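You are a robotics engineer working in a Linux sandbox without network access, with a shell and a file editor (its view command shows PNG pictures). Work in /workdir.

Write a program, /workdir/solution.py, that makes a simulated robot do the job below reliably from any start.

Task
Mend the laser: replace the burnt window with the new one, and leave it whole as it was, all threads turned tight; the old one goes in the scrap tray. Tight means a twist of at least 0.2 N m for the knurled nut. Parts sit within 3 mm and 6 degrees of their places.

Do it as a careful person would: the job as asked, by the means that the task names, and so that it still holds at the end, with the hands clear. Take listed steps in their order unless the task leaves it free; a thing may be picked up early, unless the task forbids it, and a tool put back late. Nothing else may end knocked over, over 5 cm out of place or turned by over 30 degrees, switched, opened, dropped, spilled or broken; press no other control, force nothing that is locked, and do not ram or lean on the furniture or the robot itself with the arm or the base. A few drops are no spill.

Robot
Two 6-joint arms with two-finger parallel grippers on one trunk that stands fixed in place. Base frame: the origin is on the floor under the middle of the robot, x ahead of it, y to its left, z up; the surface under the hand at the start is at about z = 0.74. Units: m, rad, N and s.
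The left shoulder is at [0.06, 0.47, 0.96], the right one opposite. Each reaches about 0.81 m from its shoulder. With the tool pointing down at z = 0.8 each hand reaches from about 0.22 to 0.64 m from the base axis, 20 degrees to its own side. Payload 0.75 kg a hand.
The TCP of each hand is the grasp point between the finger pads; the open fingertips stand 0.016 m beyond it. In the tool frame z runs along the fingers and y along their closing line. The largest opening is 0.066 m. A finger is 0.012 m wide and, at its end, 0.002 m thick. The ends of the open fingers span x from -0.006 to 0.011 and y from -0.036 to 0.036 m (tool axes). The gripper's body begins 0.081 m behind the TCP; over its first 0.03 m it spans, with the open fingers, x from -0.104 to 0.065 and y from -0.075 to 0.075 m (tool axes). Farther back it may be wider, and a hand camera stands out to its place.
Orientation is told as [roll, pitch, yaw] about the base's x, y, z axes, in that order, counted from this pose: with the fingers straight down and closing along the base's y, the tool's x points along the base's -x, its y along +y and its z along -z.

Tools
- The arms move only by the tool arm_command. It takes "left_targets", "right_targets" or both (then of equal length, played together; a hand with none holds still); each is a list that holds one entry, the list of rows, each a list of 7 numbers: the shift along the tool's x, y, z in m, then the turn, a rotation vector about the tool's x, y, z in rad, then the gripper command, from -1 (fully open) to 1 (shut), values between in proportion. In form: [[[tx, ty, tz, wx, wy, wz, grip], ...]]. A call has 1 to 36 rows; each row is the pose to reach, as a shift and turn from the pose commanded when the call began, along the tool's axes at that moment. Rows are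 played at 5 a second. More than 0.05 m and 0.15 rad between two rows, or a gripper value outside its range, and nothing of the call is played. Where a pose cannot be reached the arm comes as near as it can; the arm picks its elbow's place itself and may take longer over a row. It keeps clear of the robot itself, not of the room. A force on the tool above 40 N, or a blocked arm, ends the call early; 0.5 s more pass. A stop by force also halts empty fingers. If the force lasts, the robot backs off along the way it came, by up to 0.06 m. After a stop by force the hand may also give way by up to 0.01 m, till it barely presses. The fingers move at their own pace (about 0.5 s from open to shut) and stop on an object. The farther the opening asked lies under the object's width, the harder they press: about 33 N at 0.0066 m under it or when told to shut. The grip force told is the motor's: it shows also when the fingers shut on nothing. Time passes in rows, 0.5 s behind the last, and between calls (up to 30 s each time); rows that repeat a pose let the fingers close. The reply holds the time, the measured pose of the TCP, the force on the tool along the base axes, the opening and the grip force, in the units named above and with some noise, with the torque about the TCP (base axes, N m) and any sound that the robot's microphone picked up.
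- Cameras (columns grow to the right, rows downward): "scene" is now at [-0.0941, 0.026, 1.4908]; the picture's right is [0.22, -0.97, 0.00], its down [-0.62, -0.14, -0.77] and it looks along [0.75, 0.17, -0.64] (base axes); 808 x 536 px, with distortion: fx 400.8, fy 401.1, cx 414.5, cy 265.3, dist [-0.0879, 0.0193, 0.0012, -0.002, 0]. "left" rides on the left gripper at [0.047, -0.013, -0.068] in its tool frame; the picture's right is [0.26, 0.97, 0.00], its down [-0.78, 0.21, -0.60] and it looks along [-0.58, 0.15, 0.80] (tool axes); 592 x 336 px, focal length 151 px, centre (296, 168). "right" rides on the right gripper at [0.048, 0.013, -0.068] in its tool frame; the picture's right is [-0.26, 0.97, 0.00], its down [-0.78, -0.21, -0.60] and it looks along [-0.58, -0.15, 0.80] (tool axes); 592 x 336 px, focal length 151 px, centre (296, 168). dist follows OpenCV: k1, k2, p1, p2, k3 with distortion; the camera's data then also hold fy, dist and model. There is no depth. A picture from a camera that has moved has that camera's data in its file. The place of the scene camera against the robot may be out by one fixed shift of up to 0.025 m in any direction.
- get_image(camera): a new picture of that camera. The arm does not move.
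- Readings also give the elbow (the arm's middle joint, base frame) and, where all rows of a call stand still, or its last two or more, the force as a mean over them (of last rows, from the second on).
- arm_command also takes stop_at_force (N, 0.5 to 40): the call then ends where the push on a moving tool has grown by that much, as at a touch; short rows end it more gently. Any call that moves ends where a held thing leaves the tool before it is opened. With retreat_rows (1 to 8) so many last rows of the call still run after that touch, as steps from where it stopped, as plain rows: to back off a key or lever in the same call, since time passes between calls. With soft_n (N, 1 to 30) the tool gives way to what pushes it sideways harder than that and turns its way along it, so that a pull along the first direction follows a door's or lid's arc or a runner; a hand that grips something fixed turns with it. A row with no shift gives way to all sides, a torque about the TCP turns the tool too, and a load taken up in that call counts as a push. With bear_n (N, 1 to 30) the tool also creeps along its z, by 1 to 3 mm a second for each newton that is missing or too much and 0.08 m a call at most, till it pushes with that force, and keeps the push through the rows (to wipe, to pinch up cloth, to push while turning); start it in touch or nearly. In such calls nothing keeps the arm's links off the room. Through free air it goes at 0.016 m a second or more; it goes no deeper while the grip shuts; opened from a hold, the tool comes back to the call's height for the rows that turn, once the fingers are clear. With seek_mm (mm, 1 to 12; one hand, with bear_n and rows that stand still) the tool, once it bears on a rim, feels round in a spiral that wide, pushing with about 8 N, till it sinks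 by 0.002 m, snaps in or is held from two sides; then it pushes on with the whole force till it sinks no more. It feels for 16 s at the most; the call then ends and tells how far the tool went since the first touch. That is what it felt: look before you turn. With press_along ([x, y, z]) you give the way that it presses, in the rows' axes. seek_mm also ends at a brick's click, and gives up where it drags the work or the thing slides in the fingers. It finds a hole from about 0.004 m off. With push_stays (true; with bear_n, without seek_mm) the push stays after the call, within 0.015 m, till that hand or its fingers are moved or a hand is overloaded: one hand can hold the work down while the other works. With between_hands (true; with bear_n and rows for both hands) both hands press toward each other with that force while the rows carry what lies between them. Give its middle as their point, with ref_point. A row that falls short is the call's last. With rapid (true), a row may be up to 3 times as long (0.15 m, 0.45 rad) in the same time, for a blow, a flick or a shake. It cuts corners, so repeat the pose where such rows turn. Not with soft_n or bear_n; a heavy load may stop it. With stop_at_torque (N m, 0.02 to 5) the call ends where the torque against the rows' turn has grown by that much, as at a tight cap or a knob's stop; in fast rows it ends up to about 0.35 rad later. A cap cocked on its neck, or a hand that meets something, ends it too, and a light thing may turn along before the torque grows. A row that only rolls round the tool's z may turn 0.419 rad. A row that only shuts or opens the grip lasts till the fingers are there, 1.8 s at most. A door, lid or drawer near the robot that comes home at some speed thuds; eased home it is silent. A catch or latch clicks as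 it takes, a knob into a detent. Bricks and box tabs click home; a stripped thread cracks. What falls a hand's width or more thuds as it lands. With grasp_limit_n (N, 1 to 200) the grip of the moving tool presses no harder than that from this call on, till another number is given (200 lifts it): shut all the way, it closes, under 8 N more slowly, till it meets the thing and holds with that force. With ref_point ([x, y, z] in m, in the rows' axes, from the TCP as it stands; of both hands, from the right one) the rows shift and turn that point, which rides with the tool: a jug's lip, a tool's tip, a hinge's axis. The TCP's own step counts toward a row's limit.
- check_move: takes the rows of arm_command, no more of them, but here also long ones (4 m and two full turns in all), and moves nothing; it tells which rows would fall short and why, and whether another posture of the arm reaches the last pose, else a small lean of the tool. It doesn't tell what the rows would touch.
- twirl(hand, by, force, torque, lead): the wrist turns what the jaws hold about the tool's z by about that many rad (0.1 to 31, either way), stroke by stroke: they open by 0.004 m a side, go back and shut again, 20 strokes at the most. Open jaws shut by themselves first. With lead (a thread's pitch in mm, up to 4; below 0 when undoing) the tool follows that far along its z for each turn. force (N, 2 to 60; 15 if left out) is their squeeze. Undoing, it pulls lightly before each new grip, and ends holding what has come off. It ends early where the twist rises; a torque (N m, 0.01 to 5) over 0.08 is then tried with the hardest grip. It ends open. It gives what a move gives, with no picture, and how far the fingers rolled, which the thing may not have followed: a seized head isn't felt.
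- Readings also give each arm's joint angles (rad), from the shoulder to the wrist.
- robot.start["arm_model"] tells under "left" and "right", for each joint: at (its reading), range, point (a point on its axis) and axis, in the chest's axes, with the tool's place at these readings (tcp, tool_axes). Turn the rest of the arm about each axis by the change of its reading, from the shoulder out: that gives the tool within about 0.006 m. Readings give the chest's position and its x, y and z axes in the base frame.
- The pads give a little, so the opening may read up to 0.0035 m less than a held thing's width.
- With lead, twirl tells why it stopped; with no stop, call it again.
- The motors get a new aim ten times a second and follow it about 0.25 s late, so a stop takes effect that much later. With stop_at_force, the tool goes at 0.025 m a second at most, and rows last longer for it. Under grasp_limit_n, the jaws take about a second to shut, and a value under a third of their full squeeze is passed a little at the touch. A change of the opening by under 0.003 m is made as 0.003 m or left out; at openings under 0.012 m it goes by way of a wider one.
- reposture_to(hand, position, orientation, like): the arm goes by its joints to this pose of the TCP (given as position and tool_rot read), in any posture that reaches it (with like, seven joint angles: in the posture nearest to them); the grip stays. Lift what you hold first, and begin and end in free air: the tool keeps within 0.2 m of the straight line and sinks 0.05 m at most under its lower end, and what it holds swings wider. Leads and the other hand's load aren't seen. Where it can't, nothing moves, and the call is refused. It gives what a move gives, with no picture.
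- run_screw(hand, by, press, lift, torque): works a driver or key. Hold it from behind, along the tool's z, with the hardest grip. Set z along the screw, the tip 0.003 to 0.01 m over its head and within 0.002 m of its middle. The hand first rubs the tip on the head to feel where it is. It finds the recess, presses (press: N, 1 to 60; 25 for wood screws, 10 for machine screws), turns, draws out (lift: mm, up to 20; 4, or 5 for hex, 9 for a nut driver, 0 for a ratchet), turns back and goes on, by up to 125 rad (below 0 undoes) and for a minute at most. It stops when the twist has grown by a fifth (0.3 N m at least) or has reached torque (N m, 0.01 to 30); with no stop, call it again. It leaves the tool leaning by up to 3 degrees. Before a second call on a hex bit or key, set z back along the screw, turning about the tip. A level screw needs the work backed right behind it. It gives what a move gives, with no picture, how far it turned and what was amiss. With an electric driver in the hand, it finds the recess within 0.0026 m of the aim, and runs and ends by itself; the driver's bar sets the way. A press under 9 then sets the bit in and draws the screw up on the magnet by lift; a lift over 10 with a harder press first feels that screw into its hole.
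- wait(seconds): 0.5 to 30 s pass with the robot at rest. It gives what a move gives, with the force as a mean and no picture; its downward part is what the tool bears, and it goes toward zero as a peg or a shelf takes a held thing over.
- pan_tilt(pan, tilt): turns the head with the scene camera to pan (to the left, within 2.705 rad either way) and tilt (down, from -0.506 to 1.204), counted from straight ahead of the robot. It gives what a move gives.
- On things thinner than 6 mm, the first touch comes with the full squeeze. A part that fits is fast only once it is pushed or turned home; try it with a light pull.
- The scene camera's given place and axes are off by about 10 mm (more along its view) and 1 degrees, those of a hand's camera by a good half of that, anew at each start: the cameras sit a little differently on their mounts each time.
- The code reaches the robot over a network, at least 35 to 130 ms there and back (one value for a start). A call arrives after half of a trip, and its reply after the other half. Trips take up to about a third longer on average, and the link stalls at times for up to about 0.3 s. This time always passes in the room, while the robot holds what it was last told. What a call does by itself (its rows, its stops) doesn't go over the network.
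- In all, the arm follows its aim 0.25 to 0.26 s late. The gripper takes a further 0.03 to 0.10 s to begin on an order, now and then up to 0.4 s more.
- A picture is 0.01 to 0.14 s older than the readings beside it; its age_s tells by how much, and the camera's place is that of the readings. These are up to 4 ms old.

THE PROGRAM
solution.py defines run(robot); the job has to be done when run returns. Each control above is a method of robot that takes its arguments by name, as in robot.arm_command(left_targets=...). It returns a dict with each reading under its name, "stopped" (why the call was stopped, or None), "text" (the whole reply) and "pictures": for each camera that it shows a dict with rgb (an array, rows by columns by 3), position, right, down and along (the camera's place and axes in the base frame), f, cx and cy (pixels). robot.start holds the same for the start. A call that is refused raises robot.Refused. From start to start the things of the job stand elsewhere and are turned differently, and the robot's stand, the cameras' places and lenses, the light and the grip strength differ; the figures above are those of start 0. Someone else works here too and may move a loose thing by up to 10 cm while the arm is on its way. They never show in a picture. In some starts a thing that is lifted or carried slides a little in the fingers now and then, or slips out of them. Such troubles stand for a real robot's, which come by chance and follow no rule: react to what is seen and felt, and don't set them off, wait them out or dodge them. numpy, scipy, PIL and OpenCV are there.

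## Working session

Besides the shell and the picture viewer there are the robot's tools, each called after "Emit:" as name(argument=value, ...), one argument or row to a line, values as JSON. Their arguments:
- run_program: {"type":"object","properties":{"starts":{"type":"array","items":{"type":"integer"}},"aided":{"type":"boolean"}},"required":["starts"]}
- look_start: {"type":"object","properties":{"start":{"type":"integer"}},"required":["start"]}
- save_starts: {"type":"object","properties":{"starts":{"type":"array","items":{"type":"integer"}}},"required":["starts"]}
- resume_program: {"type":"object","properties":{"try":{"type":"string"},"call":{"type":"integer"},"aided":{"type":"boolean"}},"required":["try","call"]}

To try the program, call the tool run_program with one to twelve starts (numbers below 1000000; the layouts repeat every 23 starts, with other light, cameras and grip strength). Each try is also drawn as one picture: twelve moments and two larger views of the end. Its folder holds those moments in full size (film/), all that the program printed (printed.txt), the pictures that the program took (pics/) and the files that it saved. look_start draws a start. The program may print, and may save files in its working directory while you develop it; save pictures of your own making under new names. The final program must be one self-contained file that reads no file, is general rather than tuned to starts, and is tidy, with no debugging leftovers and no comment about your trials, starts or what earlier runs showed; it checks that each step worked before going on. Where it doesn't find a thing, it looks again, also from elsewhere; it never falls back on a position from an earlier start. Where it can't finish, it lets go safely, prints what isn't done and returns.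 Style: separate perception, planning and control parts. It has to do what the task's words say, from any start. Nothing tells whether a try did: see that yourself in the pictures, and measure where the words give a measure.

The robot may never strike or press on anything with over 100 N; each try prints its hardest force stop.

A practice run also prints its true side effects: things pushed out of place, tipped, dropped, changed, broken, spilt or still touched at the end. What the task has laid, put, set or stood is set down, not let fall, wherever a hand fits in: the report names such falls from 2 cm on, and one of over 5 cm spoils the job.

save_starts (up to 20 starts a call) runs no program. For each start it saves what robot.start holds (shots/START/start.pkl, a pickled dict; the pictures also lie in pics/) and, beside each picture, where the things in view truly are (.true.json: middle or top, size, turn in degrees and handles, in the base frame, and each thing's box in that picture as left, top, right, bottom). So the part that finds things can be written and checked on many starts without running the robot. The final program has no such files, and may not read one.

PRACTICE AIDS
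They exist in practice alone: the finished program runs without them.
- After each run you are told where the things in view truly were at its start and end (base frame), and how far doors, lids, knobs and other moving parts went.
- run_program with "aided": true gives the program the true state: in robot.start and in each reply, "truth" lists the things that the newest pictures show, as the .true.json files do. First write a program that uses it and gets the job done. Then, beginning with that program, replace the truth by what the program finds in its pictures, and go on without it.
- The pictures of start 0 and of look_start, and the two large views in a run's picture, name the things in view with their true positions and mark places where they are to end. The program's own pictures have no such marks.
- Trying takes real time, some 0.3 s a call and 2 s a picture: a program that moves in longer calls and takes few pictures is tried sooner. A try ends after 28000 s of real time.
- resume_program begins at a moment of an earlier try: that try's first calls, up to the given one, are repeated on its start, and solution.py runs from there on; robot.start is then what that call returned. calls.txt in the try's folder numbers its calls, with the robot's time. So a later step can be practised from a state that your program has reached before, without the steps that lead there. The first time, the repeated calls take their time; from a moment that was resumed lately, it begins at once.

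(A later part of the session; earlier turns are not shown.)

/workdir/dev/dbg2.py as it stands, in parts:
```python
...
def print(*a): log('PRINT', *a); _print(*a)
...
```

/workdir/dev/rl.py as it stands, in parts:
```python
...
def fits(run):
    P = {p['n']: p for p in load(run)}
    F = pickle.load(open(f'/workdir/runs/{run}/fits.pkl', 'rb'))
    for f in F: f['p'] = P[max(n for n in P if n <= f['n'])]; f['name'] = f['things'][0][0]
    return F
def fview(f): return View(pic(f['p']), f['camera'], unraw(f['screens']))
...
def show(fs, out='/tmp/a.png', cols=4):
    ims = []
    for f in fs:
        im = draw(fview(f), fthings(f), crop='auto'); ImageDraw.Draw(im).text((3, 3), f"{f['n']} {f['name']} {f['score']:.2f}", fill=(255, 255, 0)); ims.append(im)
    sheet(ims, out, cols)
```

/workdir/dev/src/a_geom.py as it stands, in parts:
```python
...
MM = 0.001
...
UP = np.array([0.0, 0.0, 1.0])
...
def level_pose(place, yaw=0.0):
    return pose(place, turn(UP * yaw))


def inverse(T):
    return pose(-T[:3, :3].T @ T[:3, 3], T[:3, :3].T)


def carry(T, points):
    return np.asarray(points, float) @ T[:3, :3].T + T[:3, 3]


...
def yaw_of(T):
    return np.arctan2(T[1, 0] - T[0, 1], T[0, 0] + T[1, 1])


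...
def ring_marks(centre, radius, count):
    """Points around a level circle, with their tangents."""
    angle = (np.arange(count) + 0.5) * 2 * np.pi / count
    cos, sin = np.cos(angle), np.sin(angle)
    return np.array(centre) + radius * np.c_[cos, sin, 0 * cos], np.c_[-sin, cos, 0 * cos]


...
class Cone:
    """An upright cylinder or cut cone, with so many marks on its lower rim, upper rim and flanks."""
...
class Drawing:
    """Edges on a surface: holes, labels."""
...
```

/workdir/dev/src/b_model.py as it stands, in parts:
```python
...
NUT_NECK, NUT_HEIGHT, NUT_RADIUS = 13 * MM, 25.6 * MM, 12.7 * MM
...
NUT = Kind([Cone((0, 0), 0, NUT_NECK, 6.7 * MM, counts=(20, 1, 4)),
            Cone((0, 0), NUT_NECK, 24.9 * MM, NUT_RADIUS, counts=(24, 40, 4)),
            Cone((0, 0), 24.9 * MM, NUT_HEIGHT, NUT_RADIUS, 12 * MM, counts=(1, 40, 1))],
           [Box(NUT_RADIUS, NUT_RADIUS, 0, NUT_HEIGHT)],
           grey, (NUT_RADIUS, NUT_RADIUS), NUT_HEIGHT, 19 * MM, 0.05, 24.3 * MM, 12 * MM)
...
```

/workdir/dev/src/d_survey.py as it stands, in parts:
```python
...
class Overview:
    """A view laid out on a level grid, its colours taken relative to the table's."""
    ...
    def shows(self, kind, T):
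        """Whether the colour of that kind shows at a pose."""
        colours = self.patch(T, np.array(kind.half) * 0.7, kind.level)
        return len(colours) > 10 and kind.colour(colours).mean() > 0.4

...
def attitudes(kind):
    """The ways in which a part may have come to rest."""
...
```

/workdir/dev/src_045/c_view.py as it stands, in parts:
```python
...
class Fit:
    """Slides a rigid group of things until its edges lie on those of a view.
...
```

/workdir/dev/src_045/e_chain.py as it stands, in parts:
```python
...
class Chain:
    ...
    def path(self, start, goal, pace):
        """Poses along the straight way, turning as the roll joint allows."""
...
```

Emit:
run_program(
  starts=[299,300,301,302,303,304,305,306,307,308,309,310],
  aided=true,
)

```text
start 299: the program ran to its end; ended at 1970 s after 963 calls; force stops 0; side effects: none; picture: runs/046_start299/film.png
truly, at the start (base frame, m): new window middle [0.55, -0.143, 0.746], turned 44.0 degrees; air jet block middle [0.443, 0.01, 0.84], turned -90.0 degrees; copper nozzle middle [0.443, 0.01, 0.865], turned -90.0 degrees; knurled nut middle [0.443, 0.058, 0.868], turned -90.0 degrees; knurled nut middle [0.443, -0.038, 0.868], turned -90.0 degrees; burnt window middle [0.443, 0.01, 0.826], turned -90.0 degrees; scrap tray top [0.448, 0.28, 0.744], turned -90.0 degrees; clean pad middle [0.428, -0.24, 0.742], turned -90.0 degrees; scrap tray middle [0.448, 0.28, 0.755], turned -90.0 degrees
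truly, at the end (base frame, m): new window middle [0.443, 0.009, 0.826], turned 90.0 degrees; air jet block middle [0.444, 0.009, 0.84], turned -90.0 degrees; copper nozzle middle [0.444, 0.009, 0.865], turned -90.0 degrees; knurled nut middle [0.443, 0.058, 0.868], turned 25.0 degrees; knurled nut middle [0.64, -0.025, 0.753], turned 10.0 degrees; burnt window middle [0.451, 0.281, 0.75], turned -90.0 degrees; scrap tray top [0.448, 0.28, 0.744], turned -90.0 degrees; scrap tray middle [0.448, 0.28, 0.755], turned -90.0 degrees; clean pad middle [0.431, -0.26, 0.742], turned -87.0 degrees
Could not yet lay the new window ready: dropped for practice.
Could not yet lay the new window ready: dropped for practice.
Could not yet lay the new window ready: it slipped out of the fingers.
Could not yet take off the right nut: dropped for practice.
Could not yet screw the right nut tight: the fingers miss the right nut.
Could not yet screw the right nut tight: no hand can get at the right nut.
Could not yet screw the right nut tight: no hand can get at the right nut.
Could not yet screw the right nut tight: no hand can get at the right nut.
Could not yet screw the right nut tight: no hand can get at the right nut.
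Stopped: no hand can get at the right nut. Not done: screw the right nut tight; leave the burnt window in the scrap tray.

start 300: the program ran to its end; ended at 1488 s after 829 calls; force stops 0; side effects: none; picture: runs/046_start300/film.png
truly, at the start (base frame, m): new window middle [0.503, -0.221, 0.75], turned -97.0 degrees; air jet block middle [0.443, 0.01, 0.84], turned -90.0 degrees; copper nozzle middle [0.443, 0.01, 0.865], turned -90.0 degrees; knurled nut middle [0.443, 0.058, 0.868], turned -90.0 degrees; knurled nut middle [0.443, -0.038, 0.868], turned -90.0 degrees; burnt window middle [0.443, 0.01, 0.826], turned -90.0 degrees; scrap tray top [0.448, 0.28, 0.744], turned -90.0 degrees; scrap tray middle [0.448, 0.28, 0.755], turned -90.0 degrees; clean pad middle [0.451, -0.198, 0.742], turned -79.0 degrees
truly, at the end (base frame, m): new window middle [0.444, 0.009, 0.826], turned -90.0 degrees; air jet block middle [0.444, 0.009, 0.84], turned -90.0 degrees; copper nozzle middle [0.444, 0.009, 0.865], turned -90.0 degrees; knurled nut middle [0.443, 0.058, 0.868], turned 25.0 degrees; knurled nut middle [0.443, -0.038, 0.868], turned 14.0 degrees; burnt window middle [0.45, 0.281, 0.75], turned -90.0 degrees; scrap tray top [0.448, 0.28, 0.744], turned -90.0 degrees; scrap tray middle [0.448, 0.28, 0.755], turned -90.0 degrees; clean pad middle [0.451, -0.198, 0.742], turned -79.0 degrees
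Could not yet take off the left nut: dropped for practice.
Could not yet put the burnt window into the scrap tray: dropped for practice.
Could not yet put on the new window: dropped for practice.
The laser is mended, and the burnt window lies in the scrap tray.

start 301: the program ran to its end; ended at 802 s after 355 calls; force stops 0; side effects: none; picture: runs/046_start301/film.png
truly, at the start (base frame, m): new window middle [0.322, -0.173, 0.75], turned 57.0 degrees; air jet block middle [0.443, 0.01, 0.84], turned -90.0 degrees; copper nozzle middle [0.443, 0.01, 0.865], turned -90.0 degrees; knurled nut middle [0.443, 0.058, 0.868], turned -90.0 degrees; knurled nut middle [0.443, -0.038, 0.868], turned -90.0 degrees; burnt window middle [0.443, 0.01, 0.826], turned -90.0 degrees; scrap tray top [0.448, 0.28, 0.744], turned -90.0 degrees; clean pad middle [0.318, -0.115, 0.742], turned -92.0 degrees; scrap tray middle [0.448, 0.28, 0.755], turned -90.0 degrees
truly, at the end (base frame, m): new window middle [0.311, 0.014, 0.746], turned 180.0 degrees; air jet block middle [0.443, 0.01, 0.84], turned -90.0 degrees; copper nozzle middle [0.443, 0.01, 0.865], turned -90.0 degrees; knurled nut middle [0.38, 0.189, 0.753], turned 165.0 degrees; knurled nut middle [0.443, -0.038, 0.868], turned -90.0 degrees; burnt window middle [0.443, 0.01, 0.826], turned -90.0 degrees; scrap tray top [0.449, 0.287, 0.744], turned -92.0 degrees; scrap tray middle [0.449, 0.287, 0.755], turned -92.0 degrees; clean pad middle [0.318, -0.114, 0.742], turned -92.0 degrees
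Could not yet take off the left nut: dropped for practice.
Could not yet take off the left nut: the left nut is not where it was.
Could not yet take off the left nut: the left nut is not where it was.
Could not yet take off the left nut: the left nut is not where it was.
Could not yet take off the left nut: the left nut is not where it was.
Stopped: the left nut is not where it was. Not done: take off the left nut; take off the right nut; take off the nozzle; take off the air jet block; put the burnt window into the scrap tray; put on the new window; put on the air jet block; put on the nozzle; screw the left nut tight; screw the right nut tight; leave the burnt window in the scrap tray.

start 302: the program ran to its end; ended at 1750 s after 975 calls; force stops 0; side effects: none; picture: runs/046_start302/film.png
truly, at the start (base frame, m): new window middle [0.496, -0.105, 0.746], turned 8.0 degrees; air jet block middle [0.443, 0.01, 0.84], turned -90.0 degrees; copper nozzle middle [0.443, 0.01, 0.865], turned -90.0 degrees; knurled nut middle [0.443, 0.058, 0.868], turned -90.0 degrees; knurled nut middle [0.443, -0.038, 0.868], turned -90.0 degrees; burnt window middle [0.443, 0.01, 0.826], turned -90.0 degrees; scrap tray top [0.448, 0.28, 0.744], turned -90.0 degrees; clean pad middle [0.428, -0.24, 0.742], turned -90.0 degrees; scrap tray middle [0.448, 0.28, 0.755], turned -90.0 degrees
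truly, at the end (base frame, m): new window middle [0.444, 0.01, 0.826], turned 90.0 degrees; air jet block middle [0.444, 0.01, 0.84], turned -90.0 degrees; copper nozzle middle [0.444, 0.009, 0.865], turned -90.0 degrees; knurled nut middle [0.443, 0.058, 0.868], turned 26.0 degrees; knurled nut middle [0.443, -0.038, 0.868], turned 32.0 degrees; burnt window middle [0.45, 0.294, 0.75], turned -90.0 degrees; scrap tray top [0.448, 0.28, 0.744], turned -90.0 degrees; scrap tray middle [0.448, 0.28, 0.755], turned -90.0 degrees; clean pad middle [0.428, -0.24, 0.742], turned -90.0 degrees
Could not yet put the burnt window into the scrap tray: dropped for practice.
Could not yet put on the air jet block: dropped for practice.
Could not yet put on the air jet block: the air jet block is not where it was.
Could not yet screw the right nut tight: dropped for practice, caught.
The laser is mended, and the burnt window lies in the scrap tray.

start 303: the program ran to its end; ended at 728 s after 349 calls; force stops 0; side effects: none; picture: runs/046_start303/film.png
truly, at the start (base frame, m): new window middle [0.439, -0.178, 0.75], turned 43.0 degrees; air jet block middle [0.443, 0.01, 0.84], turned -90.0 degrees; copper nozzle middle [0.443, 0.01, 0.865], turned -90.0 degrees; knurled nut middle [0.443, 0.058, 0.868], turned -90.0 degrees; knurled nut middle [0.443, -0.038, 0.868], turned -90.0 degrees; burnt window middle [0.443, 0.01, 0.826], turned -90.0 degrees; scrap tray top [0.448, 0.28, 0.744], turned -90.0 degrees; scrap tray middle [0.448, 0.28, 0.755], turned -90.0 degrees; clean pad middle [0.429, -0.265, 0.742], turned -99.0 degrees
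truly, at the end (base frame, m): new window middle [0.346, -0.098, 0.746], turned -37.0 degrees; air jet block middle [0.443, 0.01, 0.84], turned -90.0 degrees; copper nozzle middle [0.443, 0.01, 0.865], turned -90.0 degrees; knurled nut middle [0.238, -0.024, 0.753], turned 145.0 degrees; knurled nut middle [0.443, -0.038, 0.868], turned -90.0 degrees; burnt window middle [0.443, 0.01, 0.826], turned -90.0 degrees; scrap tray top [0.448, 0.28, 0.744], turned -90.0 degrees; scrap tray middle [0.448, 0.28, 0.755], turned -90.0 degrees; clean pad middle [0.429, -0.265, 0.742], turned -99.0 degrees
Could not yet lay the new window ready: dropped for practice.
Could not yet take off the left nut: dropped for practice.
Could not yet take off the left nut: no hand can get at the left nut.
Could not yet take off the left nut: no hand can get at the left nut.
Could not yet take off the left nut: no hand can get at the left nut.
Could not yet take off the left nut: no hand can get at the left nut.
Stopped: no hand can get at the left nut. Not done: take off the left nut; take off the right nut; take off the nozzle; take off the air jet block; put the burnt window into the scrap tray; put on the new window; put on the air jet block; put on the nozzle; screw the left nut tight; screw the right nut tight; leave the burnt window in the scrap tray.

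start 304: the program ran to its end; ended at 999 s after 479 calls; force stops 0; side effects: none; picture: runs/046_start304/film.png
truly, at the start (base frame, m): new window middle [0.42, -0.211, 0.75], turned -36.0 degrees; air jet block middle [0.493, 0.11, 0.84], turned -90.0 degrees; copper nozzle middle [0.493, 0.11, 0.865], turned -90.0 degrees; knurled nut middle [0.493, 0.158, 0.868], turned -90.0 degrees; knurled nut middle [0.493, 0.062, 0.868], turned -90.0 degrees; burnt window middle [0.493, 0.11, 0.826], turned -90.0 degrees; scrap tray top [0.498, 0.38, 0.744], turned -90.0 degrees; clean pad middle [0.47, -0.188, 0.742], turned -123.0 degrees; scrap tray middle [0.498, 0.38, 0.755], turned -90.0 degrees
truly, at the end (base frame, m): new window middle [0.293, -0.022, 0.746], turned -83.0 degrees; air jet block middle [0.493, 0.11, 0.84], turned -90.0 degrees; copper nozzle middle [0.493, 0.11, 0.865], turned -90.0 degrees; knurled nut middle [0.302, 0.149, 0.753], turned 90.0 degrees; knurled nut middle [0.353, 0.202, 0.753], turned 77.0 degrees; burnt window middle [0.493, 0.11, 0.826], turned -90.0 degrees; scrap tray top [0.498, 0.38, 0.744], turned -90.0 degrees; scrap tray middle [0.498, 0.38, 0.755], turned -90.0 degrees; clean pad middle [0.47, -0.188, 0.742], turned -123.0 degrees
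Could not yet take off the right nut: dropped for practice.
Could not yet take off the right nut: no hand can get at the right nut.
Could not yet take off the right nut: no hand can get at the right nut.
Could not yet take off the right nut: no hand can get at the right nut.
Could not yet take off the right nut: no hand can get at the right nut.
Stopped: no hand can get at the right nut. Not done: take off the right nut; take off the nozzle; take off the air jet block; put the burnt window into the scrap tray; put on the new window; put on the air jet block; put on the nozzle; screw the left nut tight; screw the right nut tight; leave the burnt window in the scrap tray.

start 305: the program ran to its end; ended at 1443 s after 836 calls; force stops 0; side effects: none; picture: runs/046_start305/film.png
truly, at the start (base frame, m): new window middle [0.533, -0.06, 0.75], turned -177.0 degrees; air jet block middle [0.493, 0.11, 0.84], turned -90.0 degrees; copper nozzle middle [0.493, 0.11, 0.865], turned -90.0 degrees; knurled nut middle [0.493, 0.158, 0.868], turned -90.0 degrees; knurled nut middle [0.493, 0.062, 0.868], turned -90.0 degrees; burnt window middle [0.493, 0.11, 0.826], turned -90.0 degrees; scrap tray top [0.498, 0.38, 0.744], turned -90.0 degrees; clean pad middle [0.539, -0.105, 0.742], turned -58.0 degrees; scrap tray middle [0.498, 0.38, 0.755], turned -90.0 degrees
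truly, at the end (base frame, m): new window middle [0.494, 0.109, 0.826], turned -90.0 degrees; air jet block middle [0.494, 0.109, 0.84], turned -90.0 degrees; copper nozzle middle [0.494, 0.109, 0.865], turned -90.0 degrees; knurled nut middle [0.493, 0.158, 0.868], turned 29.0 degrees; knurled nut middle [0.493, 0.062, 0.868], turned 46.0 degrees; burnt window middle [0.5, 0.383, 0.75], turned -89.0 degrees; scrap tray top [0.498, 0.38, 0.744], turned -90.0 degrees; scrap tray middle [0.498, 0.38, 0.755], turned -90.0 degrees
Could not yet lay the new window ready: dropped for practice.
Could not yet lay the new window ready: dropped for practice.
Could not yet take off the left nut: dropped for practice.
The laser is mended, and the burnt window lies in the scrap tray.

start 306: the program ran to its end; ended at 1534 s after 864 calls; force stops 0; side effects: none; picture: runs/046_start306/film.png
truly, at the start (base frame, m): new window middle [0.509, -0.223, 0.75], turned -152.0 degrees; air jet block middle [0.443, 0.01, 0.84], turned -90.0 degrees; copper nozzle middle [0.443, 0.01, 0.865], turned -90.0 degrees; knurled nut middle [0.443, 0.058, 0.868], turned -90.0 degrees; knurled nut middle [0.443, -0.038, 0.868], turned -90.0 degrees; burnt window middle [0.443, 0.01, 0.826], turned -90.0 degrees; scrap tray top [0.448, 0.28, 0.744], turned -90.0 degrees; scrap tray middle [0.448, 0.28, 0.755], turned -90.0 degrees; clean pad middle [0.523, -0.177, 0.742], turned -89.0 degrees
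truly, at the end (base frame, m): new window middle [0.444, 0.009, 0.826], turned 90.0 degrees; air jet block middle [0.444, 0.009, 0.84], turned -90.0 degrees; copper nozzle middle [0.444, 0.009, 0.865], turned -90.0 degrees; knurled nut middle [0.443, 0.058, 0.868], turned 28.0 degrees; knurled nut middle [0.443, -0.038, 0.868], turned 136.0 degrees; burnt window middle [0.448, 0.282, 0.75], turned -89.0 degrees; scrap tray top [0.447, 0.28, 0.744], turned -90.0 degrees; scrap tray middle [0.447, 0.28, 0.755], turned -90.0 degrees
Could not yet take off the right nut: dropped for practice.
Could not yet take off the nozzle: dropped for practice.
Could not yet take off the air jet block: dropped for practice.
Could not yet put on the air jet block: the air jet block is not where it was.
The laser is mended, and the burnt window lies in the scrap tray.

start 307: the program ran to its end; ended at 1591 s after 913 calls; force stops 0; side effects: none; picture: runs/046_start307/film.png
truly, at the start (base frame, m): new window middle [0.517, -0.035, 0.746], turned 161.0 degrees; air jet block middle [0.443, 0.11, 0.84], turned -90.0 degrees; copper nozzle middle [0.443, 0.11, 0.865], turned -90.0 degrees; knurled nut middle [0.443, 0.158, 0.868], turned -90.0 degrees; knurled nut middle [0.443, 0.062, 0.868], turned -90.0 degrees; burnt window middle [0.443, 0.11, 0.826], turned -90.0 degrees; scrap tray top [0.448, 0.38, 0.744], turned -90.0 degrees; scrap tray middle [0.448, 0.38, 0.755], turned -90.0 degrees; clean pad middle [0.428, -0.14, 0.742], turned -90.0 degrees; leaflet middle [0.752, 0.098, 0.873], turned -100.0 degrees
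truly, at the end (base frame, m): new window middle [0.444, 0.109, 0.826], turned -90.0 degrees; air jet block middle [0.444, 0.109, 0.84], turned -90.0 degrees; copper nozzle middle [0.443, 0.109, 0.865], turned -90.0 degrees; knurled nut middle [0.443, 0.158, 0.868], turned -165.0 degrees; knurled nut middle [0.443, 0.062, 0.868], turned 25.0 degrees; burnt window middle [0.451, 0.382, 0.75], turned -90.0 degrees; scrap tray top [0.448, 0.38, 0.744], turned -90.0 degrees; scrap tray middle [0.448, 0.38, 0.755], turned -90.0 degrees; clean pad middle [0.428, -0.14, 0.742], turned -90.0 degrees
Could not yet lay the new window ready: the fingers do not get a hold of the new window.
Could not yet lay the new window ready: the fingers do not get a hold of the new window.
Could not yet lay the new window ready: the fingers do not get a hold of the new window.
Could not yet lay the new window ready: dropped for practice.
Could not yet take off the air jet block: dropped for practice.
The laser is mended, and the burnt window lies in the scrap tray.

start 308: the program ran to its end; ended at 1379 s after 782 calls; force stops 0; side effects: none; picture: runs/046_start308/film.png
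truly, at the start (base frame, m): new window middle [0.34, -0.082, 0.746], turned -77.0 degrees; air jet block middle [0.443, 0.01, 0.84], turned -90.0 degrees; copper nozzle middle [0.443, 0.01, 0.865], turned -90.0 degrees; knurled nut middle [0.443, 0.058, 0.868], turned -90.0 degrees; knurled nut middle [0.443, -0.038, 0.868], turned -90.0 degrees; burnt window middle [0.443, 0.01, 0.826], turned -90.0 degrees; scrap tray top [0.448, 0.28, 0.744], turned -90.0 degrees; clean pad middle [0.428, -0.24, 0.742], turned -90.0 degrees; scrap tray middle [0.448, 0.28, 0.755], turned -90.0 degrees; leaflet middle [0.652, -0.024, 0.873], turned -96.0 degrees
truly, at the end (base frame, m): new window middle [0.443, 0.009, 0.826], turned -90.0 degrees; air jet block middle [0.443, 0.009, 0.84], turned -90.0 degrees; copper nozzle middle [0.443, 0.011, 0.865], turned -91.0 degrees; knurled nut middle [0.443, 0.058, 0.868], turned 24.0 degrees; knurled nut middle [0.443, -0.038, 0.868], turned 68.0 degrees; burnt window middle [0.452, 0.281, 0.75], turned -91.0 degrees; scrap tray top [0.447, 0.28, 0.744], turned -90.0 degrees; scrap tray middle [0.447, 0.28, 0.755], turned -90.0 degrees; clean pad middle [0.428, -0.24, 0.742], turned -90.0 degrees
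Could not yet take off the right nut: dropped for practice.
Could not yet put on the new window: dropped for practice.
Could not yet put on the new window: dropped for practice.
The laser is mended, and the burnt window lies in the scrap tray.

start 309: the program ran to its end; ended at 1556 s after 872 calls; force stops 0; side effects: none; picture: runs/046_start309/film.png
truly, at the start (base frame, m): new window middle [0.327, -0.259, 0.75], turned -55.0 degrees; air jet block middle [0.443, 0.01, 0.84], turned -90.0 degrees; copper nozzle middle [0.443, 0.01, 0.865], turned -90.0 degrees; knurled nut middle [0.443, 0.058, 0.868], turned -90.0 degrees; knurled nut middle [0.443, -0.038, 0.868], turned -90.0 degrees; burnt window middle [0.443, 0.01, 0.826], turned -90.0 degrees; scrap tray top [0.448, 0.28, 0.744], turned -90.0 degrees; clean pad middle [0.356, -0.203, 0.742], turned -103.0 degrees; scrap tray middle [0.448, 0.28, 0.755], turned -90.0 degrees; leaflet middle [0.749, 0.096, 0.873], turned -75.0 degrees
truly, at the end (base frame, m): new window middle [0.444, 0.009, 0.826], turned -90.0 degrees; air jet block middle [0.444, 0.009, 0.84], turned -90.0 degrees; copper nozzle middle [0.444, 0.009, 0.865], turned 90.0 degrees; knurled nut middle [0.443, 0.058, 0.868], turned 14.0 degrees; knurled nut middle [0.443, -0.038, 0.868], turned 29.0 degrees; burnt window middle [0.45, 0.281, 0.75], turned -90.0 degrees; scrap tray top [0.448, 0.28, 0.744], turned -90.0 degrees; scrap tray middle [0.448, 0.28, 0.755], turned -90.0 degrees; clean pad middle [0.356, -0.203, 0.742], turned -103.0 degrees
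Could not yet take off the nozzle: dropped for practice.
Could not yet put the burnt window into the scrap tray: dropped for practice.
Could not yet put on the new window: dropped for practice.
The laser is mended, and the burnt window lies in the scrap tray.

start 310: the program ran to its end; ended at 791 s after 402 calls; force stops 0; side effects: none; picture: runs/046_start310/film.png
truly, at the start (base frame, m): new window middle [0.389, -0.183, 0.75], turned -59.0 degrees; air jet block middle [0.443, 0.01, 0.84], turned -90.0 degrees; copper nozzle middle [0.443, 0.01, 0.865], turned -90.0 degrees; knurled nut middle [0.443, 0.058, 0.868], turned -90.0 degrees; knurled nut middle [0.443, -0.038, 0.868], turned -90.0 degrees; burnt window middle [0.443, 0.01, 0.826], turned -90.0 degrees; scrap tray top [0.448, 0.28, 0.744], turned -90.0 degrees; clean pad middle [0.333, -0.21, 0.742], turned -111.0 degrees; scrap tray middle [0.448, 0.28, 0.755], turned -90.0 degrees
truly, at the end (base frame, m): new window middle [0.298, -0.032, 0.746], turned -89.0 degrees; air jet block middle [0.443, 0.01, 0.84], turned -90.0 degrees; copper nozzle middle [0.443, 0.01, 0.865], turned -90.0 degrees; knurled nut middle [0.39, 0.153, 0.753], turned 101.0 degrees; knurled nut middle [0.217, 0.005, 0.753], turned -173.0 degrees; burnt window middle [0.443, 0.01, 0.826], turned -90.0 degrees; scrap tray top [0.448, 0.28, 0.744], turned -90.0 degrees; scrap tray middle [0.448, 0.28, 0.755], turned -90.0 degrees; clean pad middle [0.333, -0.21, 0.742], turned -111.0 degrees
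Could not yet take off the right nut: dropped for practice.
Could not yet take off the right nut: it slipped out of the fingers.
Could not yet take off the right nut: no hand can get at the right nut.
Could not yet take off the right nut: no hand can get at the right nut.
Could not yet take off the right nut: no hand can get at the right nut.
Stopped: no hand can get at the right nut. Not done: take off the right nut; take off the nozzle; take off the air jet block; put the burnt window into the scrap tray; put on the new window; put on the air jet block; put on the nozzle; screw the left nut tight; screw the right nut tight; leave the burnt window in the scrap tray.
```

```bash
cd /workdir; for s in 299 301 303 304 310; do echo "=== $s"; grep -E "^(-- DROP|-- RECOVER|= search [lr]|= inspect|!! TROUBLE|= pick|= lay|  found)" runs/046_start$s/log.txt | sed -E 's/ +/ /g; s/\[ /[/g' | awk '/DROP (left|right)/{p=1} p' | cut -c1-220 | head -14; done
```

```text
=== 299
-- DROP right nut at [434.1 -47.6 943.6]
!! TROUBLE in lay: dropped for practice
-- RECOVER state10_329
= inspect [318. -108. 740.] [0. 0. 0.] -> [320.7 -109.3 735.9] [0.1 -0.2 0. ] [('knur', [382.0, 129.0, 753.0], 104.0, 0), ('knur', [321.0, -109.0, 753.0], -91.0, 180)]
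= search right nut [320.7 -109.3 735.9] [0.1 -0.2 0. ] [('knur', [382.0, 129.0, 753.0], 104.0, 0), ('knur', [321.0, -109.0, 753.0], -91.0, 180)]
 found [333.2 318.5 740.4] [0.5 -0. 0.1] [('copp', [332.0, 318.0, 758.0], -90.0, 0)]
= lay left done in 15
 found [300.5 148.6 739.3] [0.5 -0.6 -0.1] [('air ', [300.0, 149.0, 747.0], -90.0, 0)]
= lay left done in 14
 found [448.6 282. 733.3] [-0. -0.1 0.1] [('scra', [448.0, 280.0, 755.0], -90.0, 0)]
 found [451.8 281.7 744.5] [0.2 -0.5 0. ] [('new ', [303.0, -31.0, 746.0], 90.0, 0), ('burn', [451.0, 281.0, 750.0], -90.0, 0)]
= lay left done in 8
= lay_in_tray left done in 16
 found [301.5 -31.9 738.8] [-0.2 -0.7 -0. ] [('new ', [303.0, -31.0, 746.0], 90.0, 0), ('burn', [451.0, 281.0, 750.0], -90.0, 0)]
=== 301
-- DROP left nut at [434.8 69.6 941. ]
!! TROUBLE in lay: dropped for practice
-- RECOVER state11_155
= inspect [459. 81. 740.] [0. 0. 0.] -> None [('knur', [380.0, 189.0, 753.0], 165.0, 90), ('knur', [443.0, -38.0, 868.0], -90.0, 0)]
= inspect [378. 186. 740.] [0. 0. 0.] -> [383.9 201.3 753.3] [89.7 -15. -15. ] [('knur', [380.0, 189.0, 753.0], 165.0, 90), ('knur', [443.0, -38.0, 868.0], -90.0, 0)]
= search left nut [383.9 201.3 753.3] [89.7 -15. -15. ] [('knur', [380.0, 189.0, 753.0], 165.0, 90), ('knur', [443.0, -38.0, 868.0], -90.0, 0)]
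!! TROUBLE in _find: the left nut is not where it was
-- RECOVER state11_218
= inspect [378. 186. 740.] [0. 0. 0.] -> [384.5 201. 753.5] [89.5 -15.7 -15.6] [('knur', [380.0, 189.0, 753.0], 165.0, 90), ('knur', [443.0, -38.0, 868.0], -90.0, 0)]
= search left nut [384.5 201. 753.5] [89.5 -15.7 -15.6] [('knur', [380.0, 189.0, 753.0], 165.0, 90), ('knur', [443.0, -38.0, 868.0], -90.0, 0)]
!! TROUBLE in _find: the left nut is not where it was
-- RECOVER state11_251
= inspect [378. 186. 740.] [0. 0. 0.] -> [384.3 201.4 753.5] [89.4 -15.4 -15.4] [('knur', [380.0, 189.0, 753.0], 165.0, 90), ('knur', [443.0, -38.0, 868.0], -90.0, 0)]
= search left nut [384.3 201.4 753.5] [89.4 -15.4 -15.4] [('knur', [380.0, 189.0, 753.0], 165.0, 90), ('knur', [443.0, -38.0, 868.0], -90.0, 0)]
=== 303
-- DROP left nut at [421.2 87.2 964.4]
!! TROUBLE in lay: dropped for practice
-- RECOVER state11_158
= inspect [462. 90. 740.] [0. 0. 0.] -> [471.5 72.3 752.4] [2.8 -125.9 -126.1] [('knur', [238.0, -24.0, 753.0], 145.0, 90), ('knur', [443.0, -38.0, 868.0], -90.0, 0)]
= search left nut [471.5 72.3 752.4] [2.8 -125.9 -126.1] [('knur', [238.0, -24.0, 753.0], 145.0, 90), ('knur', [443.0, -38.0, 868.0], -90.0, 0)]
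-- RECOVER state11_193
= inspect [462. 90. 740.] [0. 0. 0.] -> [476.1 72.7 752. ] [2.2 -126.4 -126.1] [('knur', [238.0, -24.0, 753.0], 145.0, 90), ('knur', [443.0, -38.0, 868.0], -90.0, 0)]
= search left nut [476.1 72.7 752. ] [2.2 -126.4 -126.1] [('knur', [238.0, -24.0, 753.0], 145.0, 90), ('knur', [443.0, -38.0, 868.0], -90.0, 0)]
-- RECOVER state11_231
= inspect [462. 90. 740.] [0. 0. 0.] -> [476.3 72.6 751.8] [1.8 -126.6 -126.4] [('knur', [238.0, -24.0, 753.0], 145.0, 90), ('knur', [443.0, -38.0, 868.0], -90.0, 0)]
= search left nut [476.3 72.6 751.8] [1.8 -126.6 -126.4] [('knur', [238.0, -24.0, 753.0], 145.0, 90), ('knur', [443.0, -38.0, 868.0], -90.0, 0)]
-- RECOVER state11_269
= inspect [462. 90. 740.] [0. 0. 0.] -> [481.9 82.4 752.4] [2.5 -128.3 -124.1] [('knur', [238.0, -24.0, 753.0], 145.0, 90), ('knur', [443.0, -38.0, 868.0], -90.0, 0)]
= search left nut [481.9 82.4 752.4] [2.5 -128.3 -124.1] [('knur', [238.0, -24.0, 753.0], 145.0, 90), ('knur', [443.0, -38.0, 868.0], -90.0, 0)]
=== 304
-- DROP right nut at [460.3 93.7 933.4]
!! TROUBLE in lay: dropped for practice
-- RECOVER state10_257
= inspect [447. 177. 740.] [0. 0. 0.] -> [459.9 176.1 752.6] [2.6 -125.9 -126.3] [('knur', [302.0, 149.0, 753.0], 90.0, 0), ('knur', [353.0, 202.0, 753.0], 77.0, 90)]
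= search right nut [459.9 176.1 752.6] [2.6 -125.9 -126.3] [('knur', [302.0, 149.0, 753.0], 90.0, 0), ('knur', [353.0, 202.0, 753.0], 77.0, 90)]
= inspect [303. 147. 740.] [0. 0. 0.] -> [300.3 148.4 740.7] [0.3 -0. -0. ] [('knur', [302.0, 149.0, 753.0], 90.0, 0), ('knur', [353.0, 202.0, 753.0], 77.0, 90)]
= search left nut [300.3 148.4 740.7] [0.3 -0. -0. ] [('knur', [302.0, 149.0, 753.0], 90.0, 0), ('knur', [353.0, 202.0, 753.0], 77.0, 90)]
-- RECOVER state10_298
= inspect [447. 177. 740.] [0. 0. 0.] -> [458.9 170.3 752.5] [2.6 -126.8 -125.5] [('knur', [302.0, 149.0, 753.0], 90.0, 0), ('knur', [353.0, 202.0, 753.0], 77.0, 90)]
= search right nut [458.9 170.3 752.5] [2.6 -126.8 -125.5] [('knur', [302.0, 149.0, 753.0], 90.0, 0), ('knur', [353.0, 202.0, 753.0], 77.0, 90)]
= inspect [303. 147. 740.] [0. 0. 0.] -> [300.4 149.3 739.9] [0.2 -0.1 -0. ] [('knur', [302.0, 149.0, 753.0], 90.0, 0), ('knur', [353.0, 202.0, 753.0], 77.0, 90)]
= search left nut [300.4 149.3 739.9] [0.2 -0.1 -0. ] [('knur', [302.0, 149.0, 753.0], 90.0, 0), ('knur', [353.0, 202.0, 753.0], 77.0, 90)]
-- RECOVER state10_343
= inspect [447. 177. 740.] [0. 0. 0.] -> [460.1 176.8 751.9] [4.1 -125. -125.9] [('knur', [302.0, 149.0, 753.0], 90.0, 0), ('knur', [353.0, 202.0, 753.0], 77.0, 90)]
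=== 310
-- DROP right nut at [434.6 -44.2 945.6]
!! TROUBLE in lay: dropped for practice
-- RECOVER state10_252
= inspect [438. -48. 855.] [0. 0. 0.] -> [432.7 -44.8 853.4] [0. 0.4 0. ] [('knur', [390.0, 153.0, 753.0], 101.0, 0), ('knur', [432.0, -49.0, 868.0], 54.0, 0)]
= search right nut [432.7 -44.8 853.4] [0. 0.4 0. ] [('knur', [390.0, 153.0, 753.0], 101.0, 0), ('knur', [432.0, -49.0, 868.0], 54.0, 0)]
 found [432.6 -46.3 853.5] [-0. 0.4 0. ] [('knur', [390.0, 153.0, 753.0], 101.0, 0), ('knur', [432.0, -49.0, 868.0], 54.0, 0)]
 found [433.8 -45.6 855.2] [-0.1 0.4 0. ] [('knur', [390.0, 153.0, 753.0], 101.0, 0), ('knur', [432.0, -49.0, 868.0], 54.0, 0)]
= pick right done in 16
!! TROUBLE in lay: it slipped out of the fingers
-- RECOVER state10_295
= inspect [213. 12. 740.] [0. 0. 0.] -> [221. -3.9 753.5] [11.5 -121.8 -121.4] [('knur', [390.0, 153.0, 753.0], 101.0, 0), ('knur', [217.0, 5.0, 753.0], -173.0, 90)]
= search right nut [221. -3.9 753.5] [11.5 -121.8 -121.4] [('knur', [390.0, 153.0, 753.0], 101.0, 0), ('knur', [217.0, 5.0, 753.0], -173.0, 90)]
-- RECOVER state10_325
= inspect [213. 9. 740.] [0. 0. 0.] -> [221.3 -4.1 753.4] [11.9 -121.3 -121.4] [('knur', [390.0, 153.0, 753.0], 101.0, 0), ('knur', [217.0, 5.0, 753.0], -173.0, 90)]
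```

```bash
cd /workdir; cat > /tmp/q.py <<'E'
exec(open('/workdir/dev/rl.py').read())
sel=[]
for run,lo,hi in (('046_start299',329,360),('046_start301',155,220),('046_start303',158,193),('046_start304',257,290),('046_start310',295,325)):
    F=[f for f in fits(run) if lo<f['n']<hi and f['name']=='NUT']
    by={}
    for f in F: by.setdefault(f['n'],[]).append(f)
    for n,fs in by.items():
        print(run,n,fs[0]['p']['cam'],[round(float(f['score']),2) for f in fs])
        if fs[0]['p']['cam']!='scene':
            best=max(fs,key=lambda f:f['score'])
            if len(fs)>=14 or len(fs)==1: sel.append(best)
            if run[-3:]=='299' and len(fs)>=14: sel.append(fs[-13])
show(sel[:16],cols=4)
E
python3 /tmp/q.py
```

```text
046_start299 333 right [0.28]
046_start299 344 scene [0.74, 0.0, 0.49, 0.61, 0.59, 0.59, 0.6, 0.53, 0.57, 0.57, 0.6, 0.41]
046_start299 349 right [0.62, 0.66, 0.44, 0.45, 0.42, 0.47, 0.46, 0.42, 0.44, 0.42, 0.44, 0.51, 0.38, 0.42]
046_start299 355 right [0.68, 0.73, 0.48, 0.45, 0.36, 0.42, 0.43, 0.46, 0.56, 0.42, 0.43, 0.48, 0.46, 0.42]
046_start301 159 left [0.19]
046_start301 168 scene [0.62, 0.62, 0.64, 0.55, 0.52, 0.56, 0.52, 0.16, 0.85, 0.48, 0.56, 0.51]
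046_start301 173 left [0.37, 0.62, 0.46, 0.47, 0.53, 0.56, 0.44, 0.54, 0.61, 0.57, 0.56, 0.45, 0.38, 0.46]
046_start301 179 left [0.4, 0.4, 0.37, 0.37, 0.46, 0.44, 0.38, 0.48, 0.55, 0.44, 0.4, 0.36, 0.31, 0.32]
046_start301 186 left [0.34, 0.24, 0.28, 0.3, 0.44, 0.41, 0.31, 0.27, 0.36, 0.38, 0.4, 0.38, 0.28, 0.25]
046_start301 197 left [0.37, 0.48, 0.68, 0.38, 0.54, 0.43, 0.51, 0.36, 0.4, 0.49, 0.48, 0.43, 0.47, 0.68]
046_start301 203 left [0.45, 0.46, 0.69, 0.39, 0.54, 0.5, 0.52, 0.5, 0.51, 0.54, 0.52, 0.52, 0.49, 0.7]
046_start301 209 left [0.44, 0.37, 0.74, 0.43, 0.55, 0.55, 0.33, 0.66, 0.42, 0.49, 0.52, 0.4, 0.4, 0.74]
046_start301 217 left [0.77]
046_start303 162 left [0.24]
046_start303 171 scene [0.66, 0.0, 0.6, 0.47, 0.51, 0.55, 0.55, 0.15, 0.8, 0.55, 0.52, 0.54]
046_start303 175 left [0.41, 0.37, 0.51, 0.35, 0.41, 0.47, 0.45, 0.59, 0.62, 0.61, 0.45, 0.45, 0.44, 0.58]
046_start303 181 left [0.41, 0.45, 0.31, 0.31, 0.35, 0.55, 0.44, 0.59, 0.65, 0.35, 0.39, 0.37, 0.41, 0.37]
046_start303 191 left [0.4, 0.43, 0.35, 0.39, 0.41, 0.43, 0.44, 0.35, 0.44, 0.39, 0.42, 0.4, 0.36, 0.53]
046_start304 261 left [0.24]
046_start304 272 scene [0.71, 0.71, 0.52, 0.53, 0.57, 0.62, 0.55, 0.53, 0.55, 0.61, 0.54, 0.54]
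046_start304 276 left [0.55, 0.56, 0.42, 0.43, 0.43, 0.35, 0.42, 0.42, 0.74, 0.73, 0.48, 0.51, 0.45, 0.47]
046_start304 282 left [0.49, 0.41, 0.44, 0.52, 0.4, 0.32, 0.4, 0.45, 0.56, 0.61, 0.51, 0.5, 0.43, 0.36]
046_start304 288 left [0.44, 0.48, 0.46, 0.52, 0.4, 0.52, 0.37, 0.36, 0.74, 0.42, 0.43, 0.54, 0.53, 0.51]
046_start310 300 right [0.29]
046_start310 311 scene [0.74, 0.0, 0.0, 0.46, 0.57, 0.45, 0.49, 0.53, 0.27, 0.57, 0.44, 0.46]
046_start310 316 left [0.46, 0.43, 0.61, 0.59, 0.47, 0.47, 0.42, 0.51, 0.76, 0.77, 0.53, 0.4, 0.46, 0.45]
```

View /tmp/a.png

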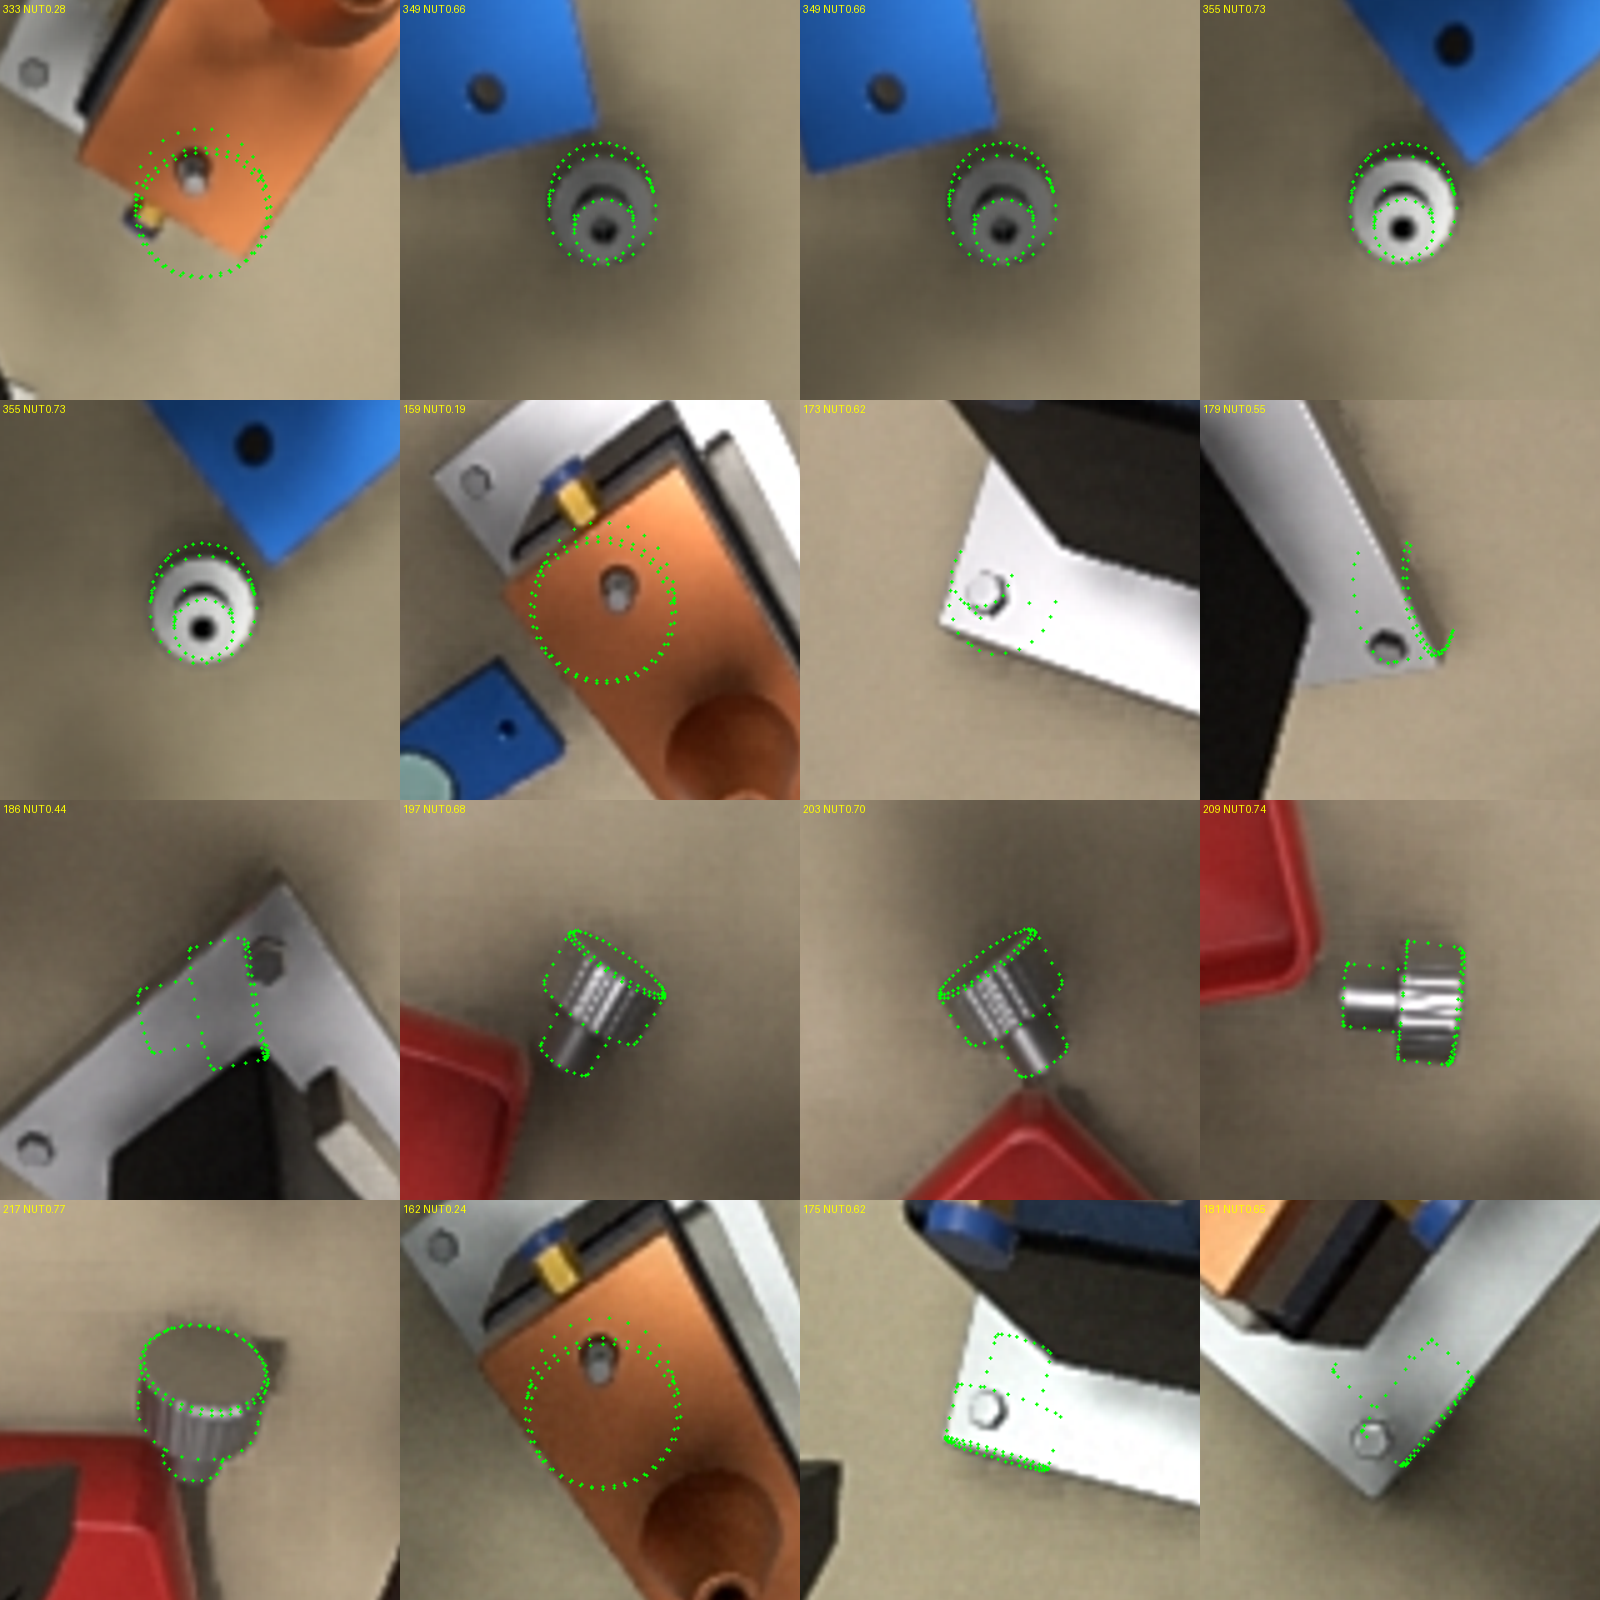

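```bash
cd /workdir; cat > /tmp/q.py <<'E'
exec(open('/workdir/dev/rl.py').read())
import re,sys
FALLEN=[Cone((0,0),0,NUT_NECK,6.7*MM,counts=(16,10,6)),Cone((0,0),NUT_NECK,25.3*MM,NUT_RADIUS,counts=(28,28,6)),Drawing(ring_marks((0,0,0),2.8*MM,10))]
for run in sorted(glob.glob('/workdir/runs/046_*')):
    run=os.path.basename(run); F=[f for f in fits(run) if f['name']=='NUT' and f['p']['cam']!='scene' and abs(f['doubt'][2]-0.15)<1e-6]
    by={}
    for f in F: by.setdefault(f['n'],[]).append(f)
    for n,fs in list(by.items())[:6]:
        f=fs[0]; v=fview(f); guess=f['things'][0][1]
        tr=[t for t in f['p']['truth'] or [] if t['name']=='knurled nut' and np.linalg.norm(np.array(t['centre'][:2])-guess[:2,3])<0.03 and abs(t['centre'][2]-guess[2,3])<0.04]
        R=[]
        for A in attitudes(NUT):
            T=guess@inverse(attitudes(NUT)[0])@A
            fit=Fit(v,[(FALLEN,T)],level_pose(carry(T,UP*NUT.level),yaw_of(T)),f['doubt'],3); T=fit.motion@T
            R.append((fit.score,fit.count,Overview(v).shows(NUT,T)))
        b=max(R[2:]); print(run[-3:],n,'true',[t['tilt'] for t in tr],' '.join(f'{k} {r[0]:.2f}/{r[1]}{"c" if r[2] else ""}' for k,r in zip(('up','down','side'),(R[0],R[1],b))))
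E
python3 /tmp/q.py
```

```text
299 349 true [180] up 0.50/53c down 0.68/96c side 0.45/94c
299 355 true [180] up 0.51/54c down 0.75/98c side 0.57/95c
299 361 true [180] up 0.72/53c down 0.77/96c side 0.55/95c
299 795 true [] up 0.43/54c down 0.37/86 side 0.50/90c
299 801 true [] up 0.43/55c down 0.37/82 side 0.45/85c
299 807 true [] up 0.40/50c down 0.34/74 side 0.51/74c
300 179 true [0] up 0.62/53c down 0.46/98c side 0.34/94c
300 185 true [0] up 0.76/55c down 0.47/96c side 0.46/74c
300 407 true [0] up 0.71/54c down 0.43/98c side 0.41/72c
300 413 true [0] up 0.71/53c down 0.48/98c side 0.38/75c
300 476 true [0] up 0.74/54c down 0.40/98c side 0.41/72c
301 173 true [] up 0.42/33c down 0.47/45 side 0.61/36c
301 179 true [] up 0.40/34c down 0.34/80 side 0.49/36c
301 186 true [] up 0.34/34 down 0.19/82 side 0.40/53c
301 197 true [90] up 0.36/54c down 0.45/98c side 0.64/74c
301 203 true [90] up 0.50/54c down 0.48/98c side 0.73/74c
301 209 true [90] up 0.53/54c down 0.43/97c side 0.77/90c
302 422 true [0] up 0.65/54c down 0.48/98c side 0.33/75c
303 175 true [] up 0.49/55c down 0.36/82c side 0.51/71c
303 181 true [] up 0.50/39c down 0.50/83 side 0.51/72c
303 191 true [] up 0.41/61c down 0.32/84c side 0.47/61c
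303 213 true [] up 0.49/55c down 0.39/81c side 0.53/79c
303 219 true [] up 0.48/41c down 0.46/82c side 0.61/75c
303 229 true [] up 0.36/63c down 0.33/83c side 0.47/59c
304 276 true [] up 0.56/55c down 0.52/85c side 0.58/75c
304 282 true [] up 0.41/50c down 0.43/87 side 0.53/77c
304 288 true [] up 0.47/53c down 0.45/81 side 0.56/87c
304 297 true [0] up 0.81/54c down 0.45/98c side 0.44/73c
304 321 true [] up 0.50/54c down 0.51/82c side 0.57/73c
304 327 true [] up 0.39/50c down 0.41/85 side 0.49/89c
305 230 true [0] up 0.81/53c down 0.48/98c side 0.43/72c
306 298 true [0] up 0.96/48c down 0.40/67c side 0.54/79c
308 239 true [0] up 0.81/54c down 0.51/98c side 0.45/75c
310 271 true [0] up 0.65/52c down 0.39/93c side 0.47/95c
310 274 true [0] up 0.82/54c down 0.50/96c side 0.62/72c
310 316 true [90] up 0.41/56c down 0.42/95c side 0.69/94c
310 334 true [90] up 0.45/56c down 0.41/95c side 0.64/94c
310 340 true [90] up 0.39/54c down 0.43/96c side 0.62/94c
310 346 true [90] up 0.50/51c down 0.54/92c side 0.66/76c
```

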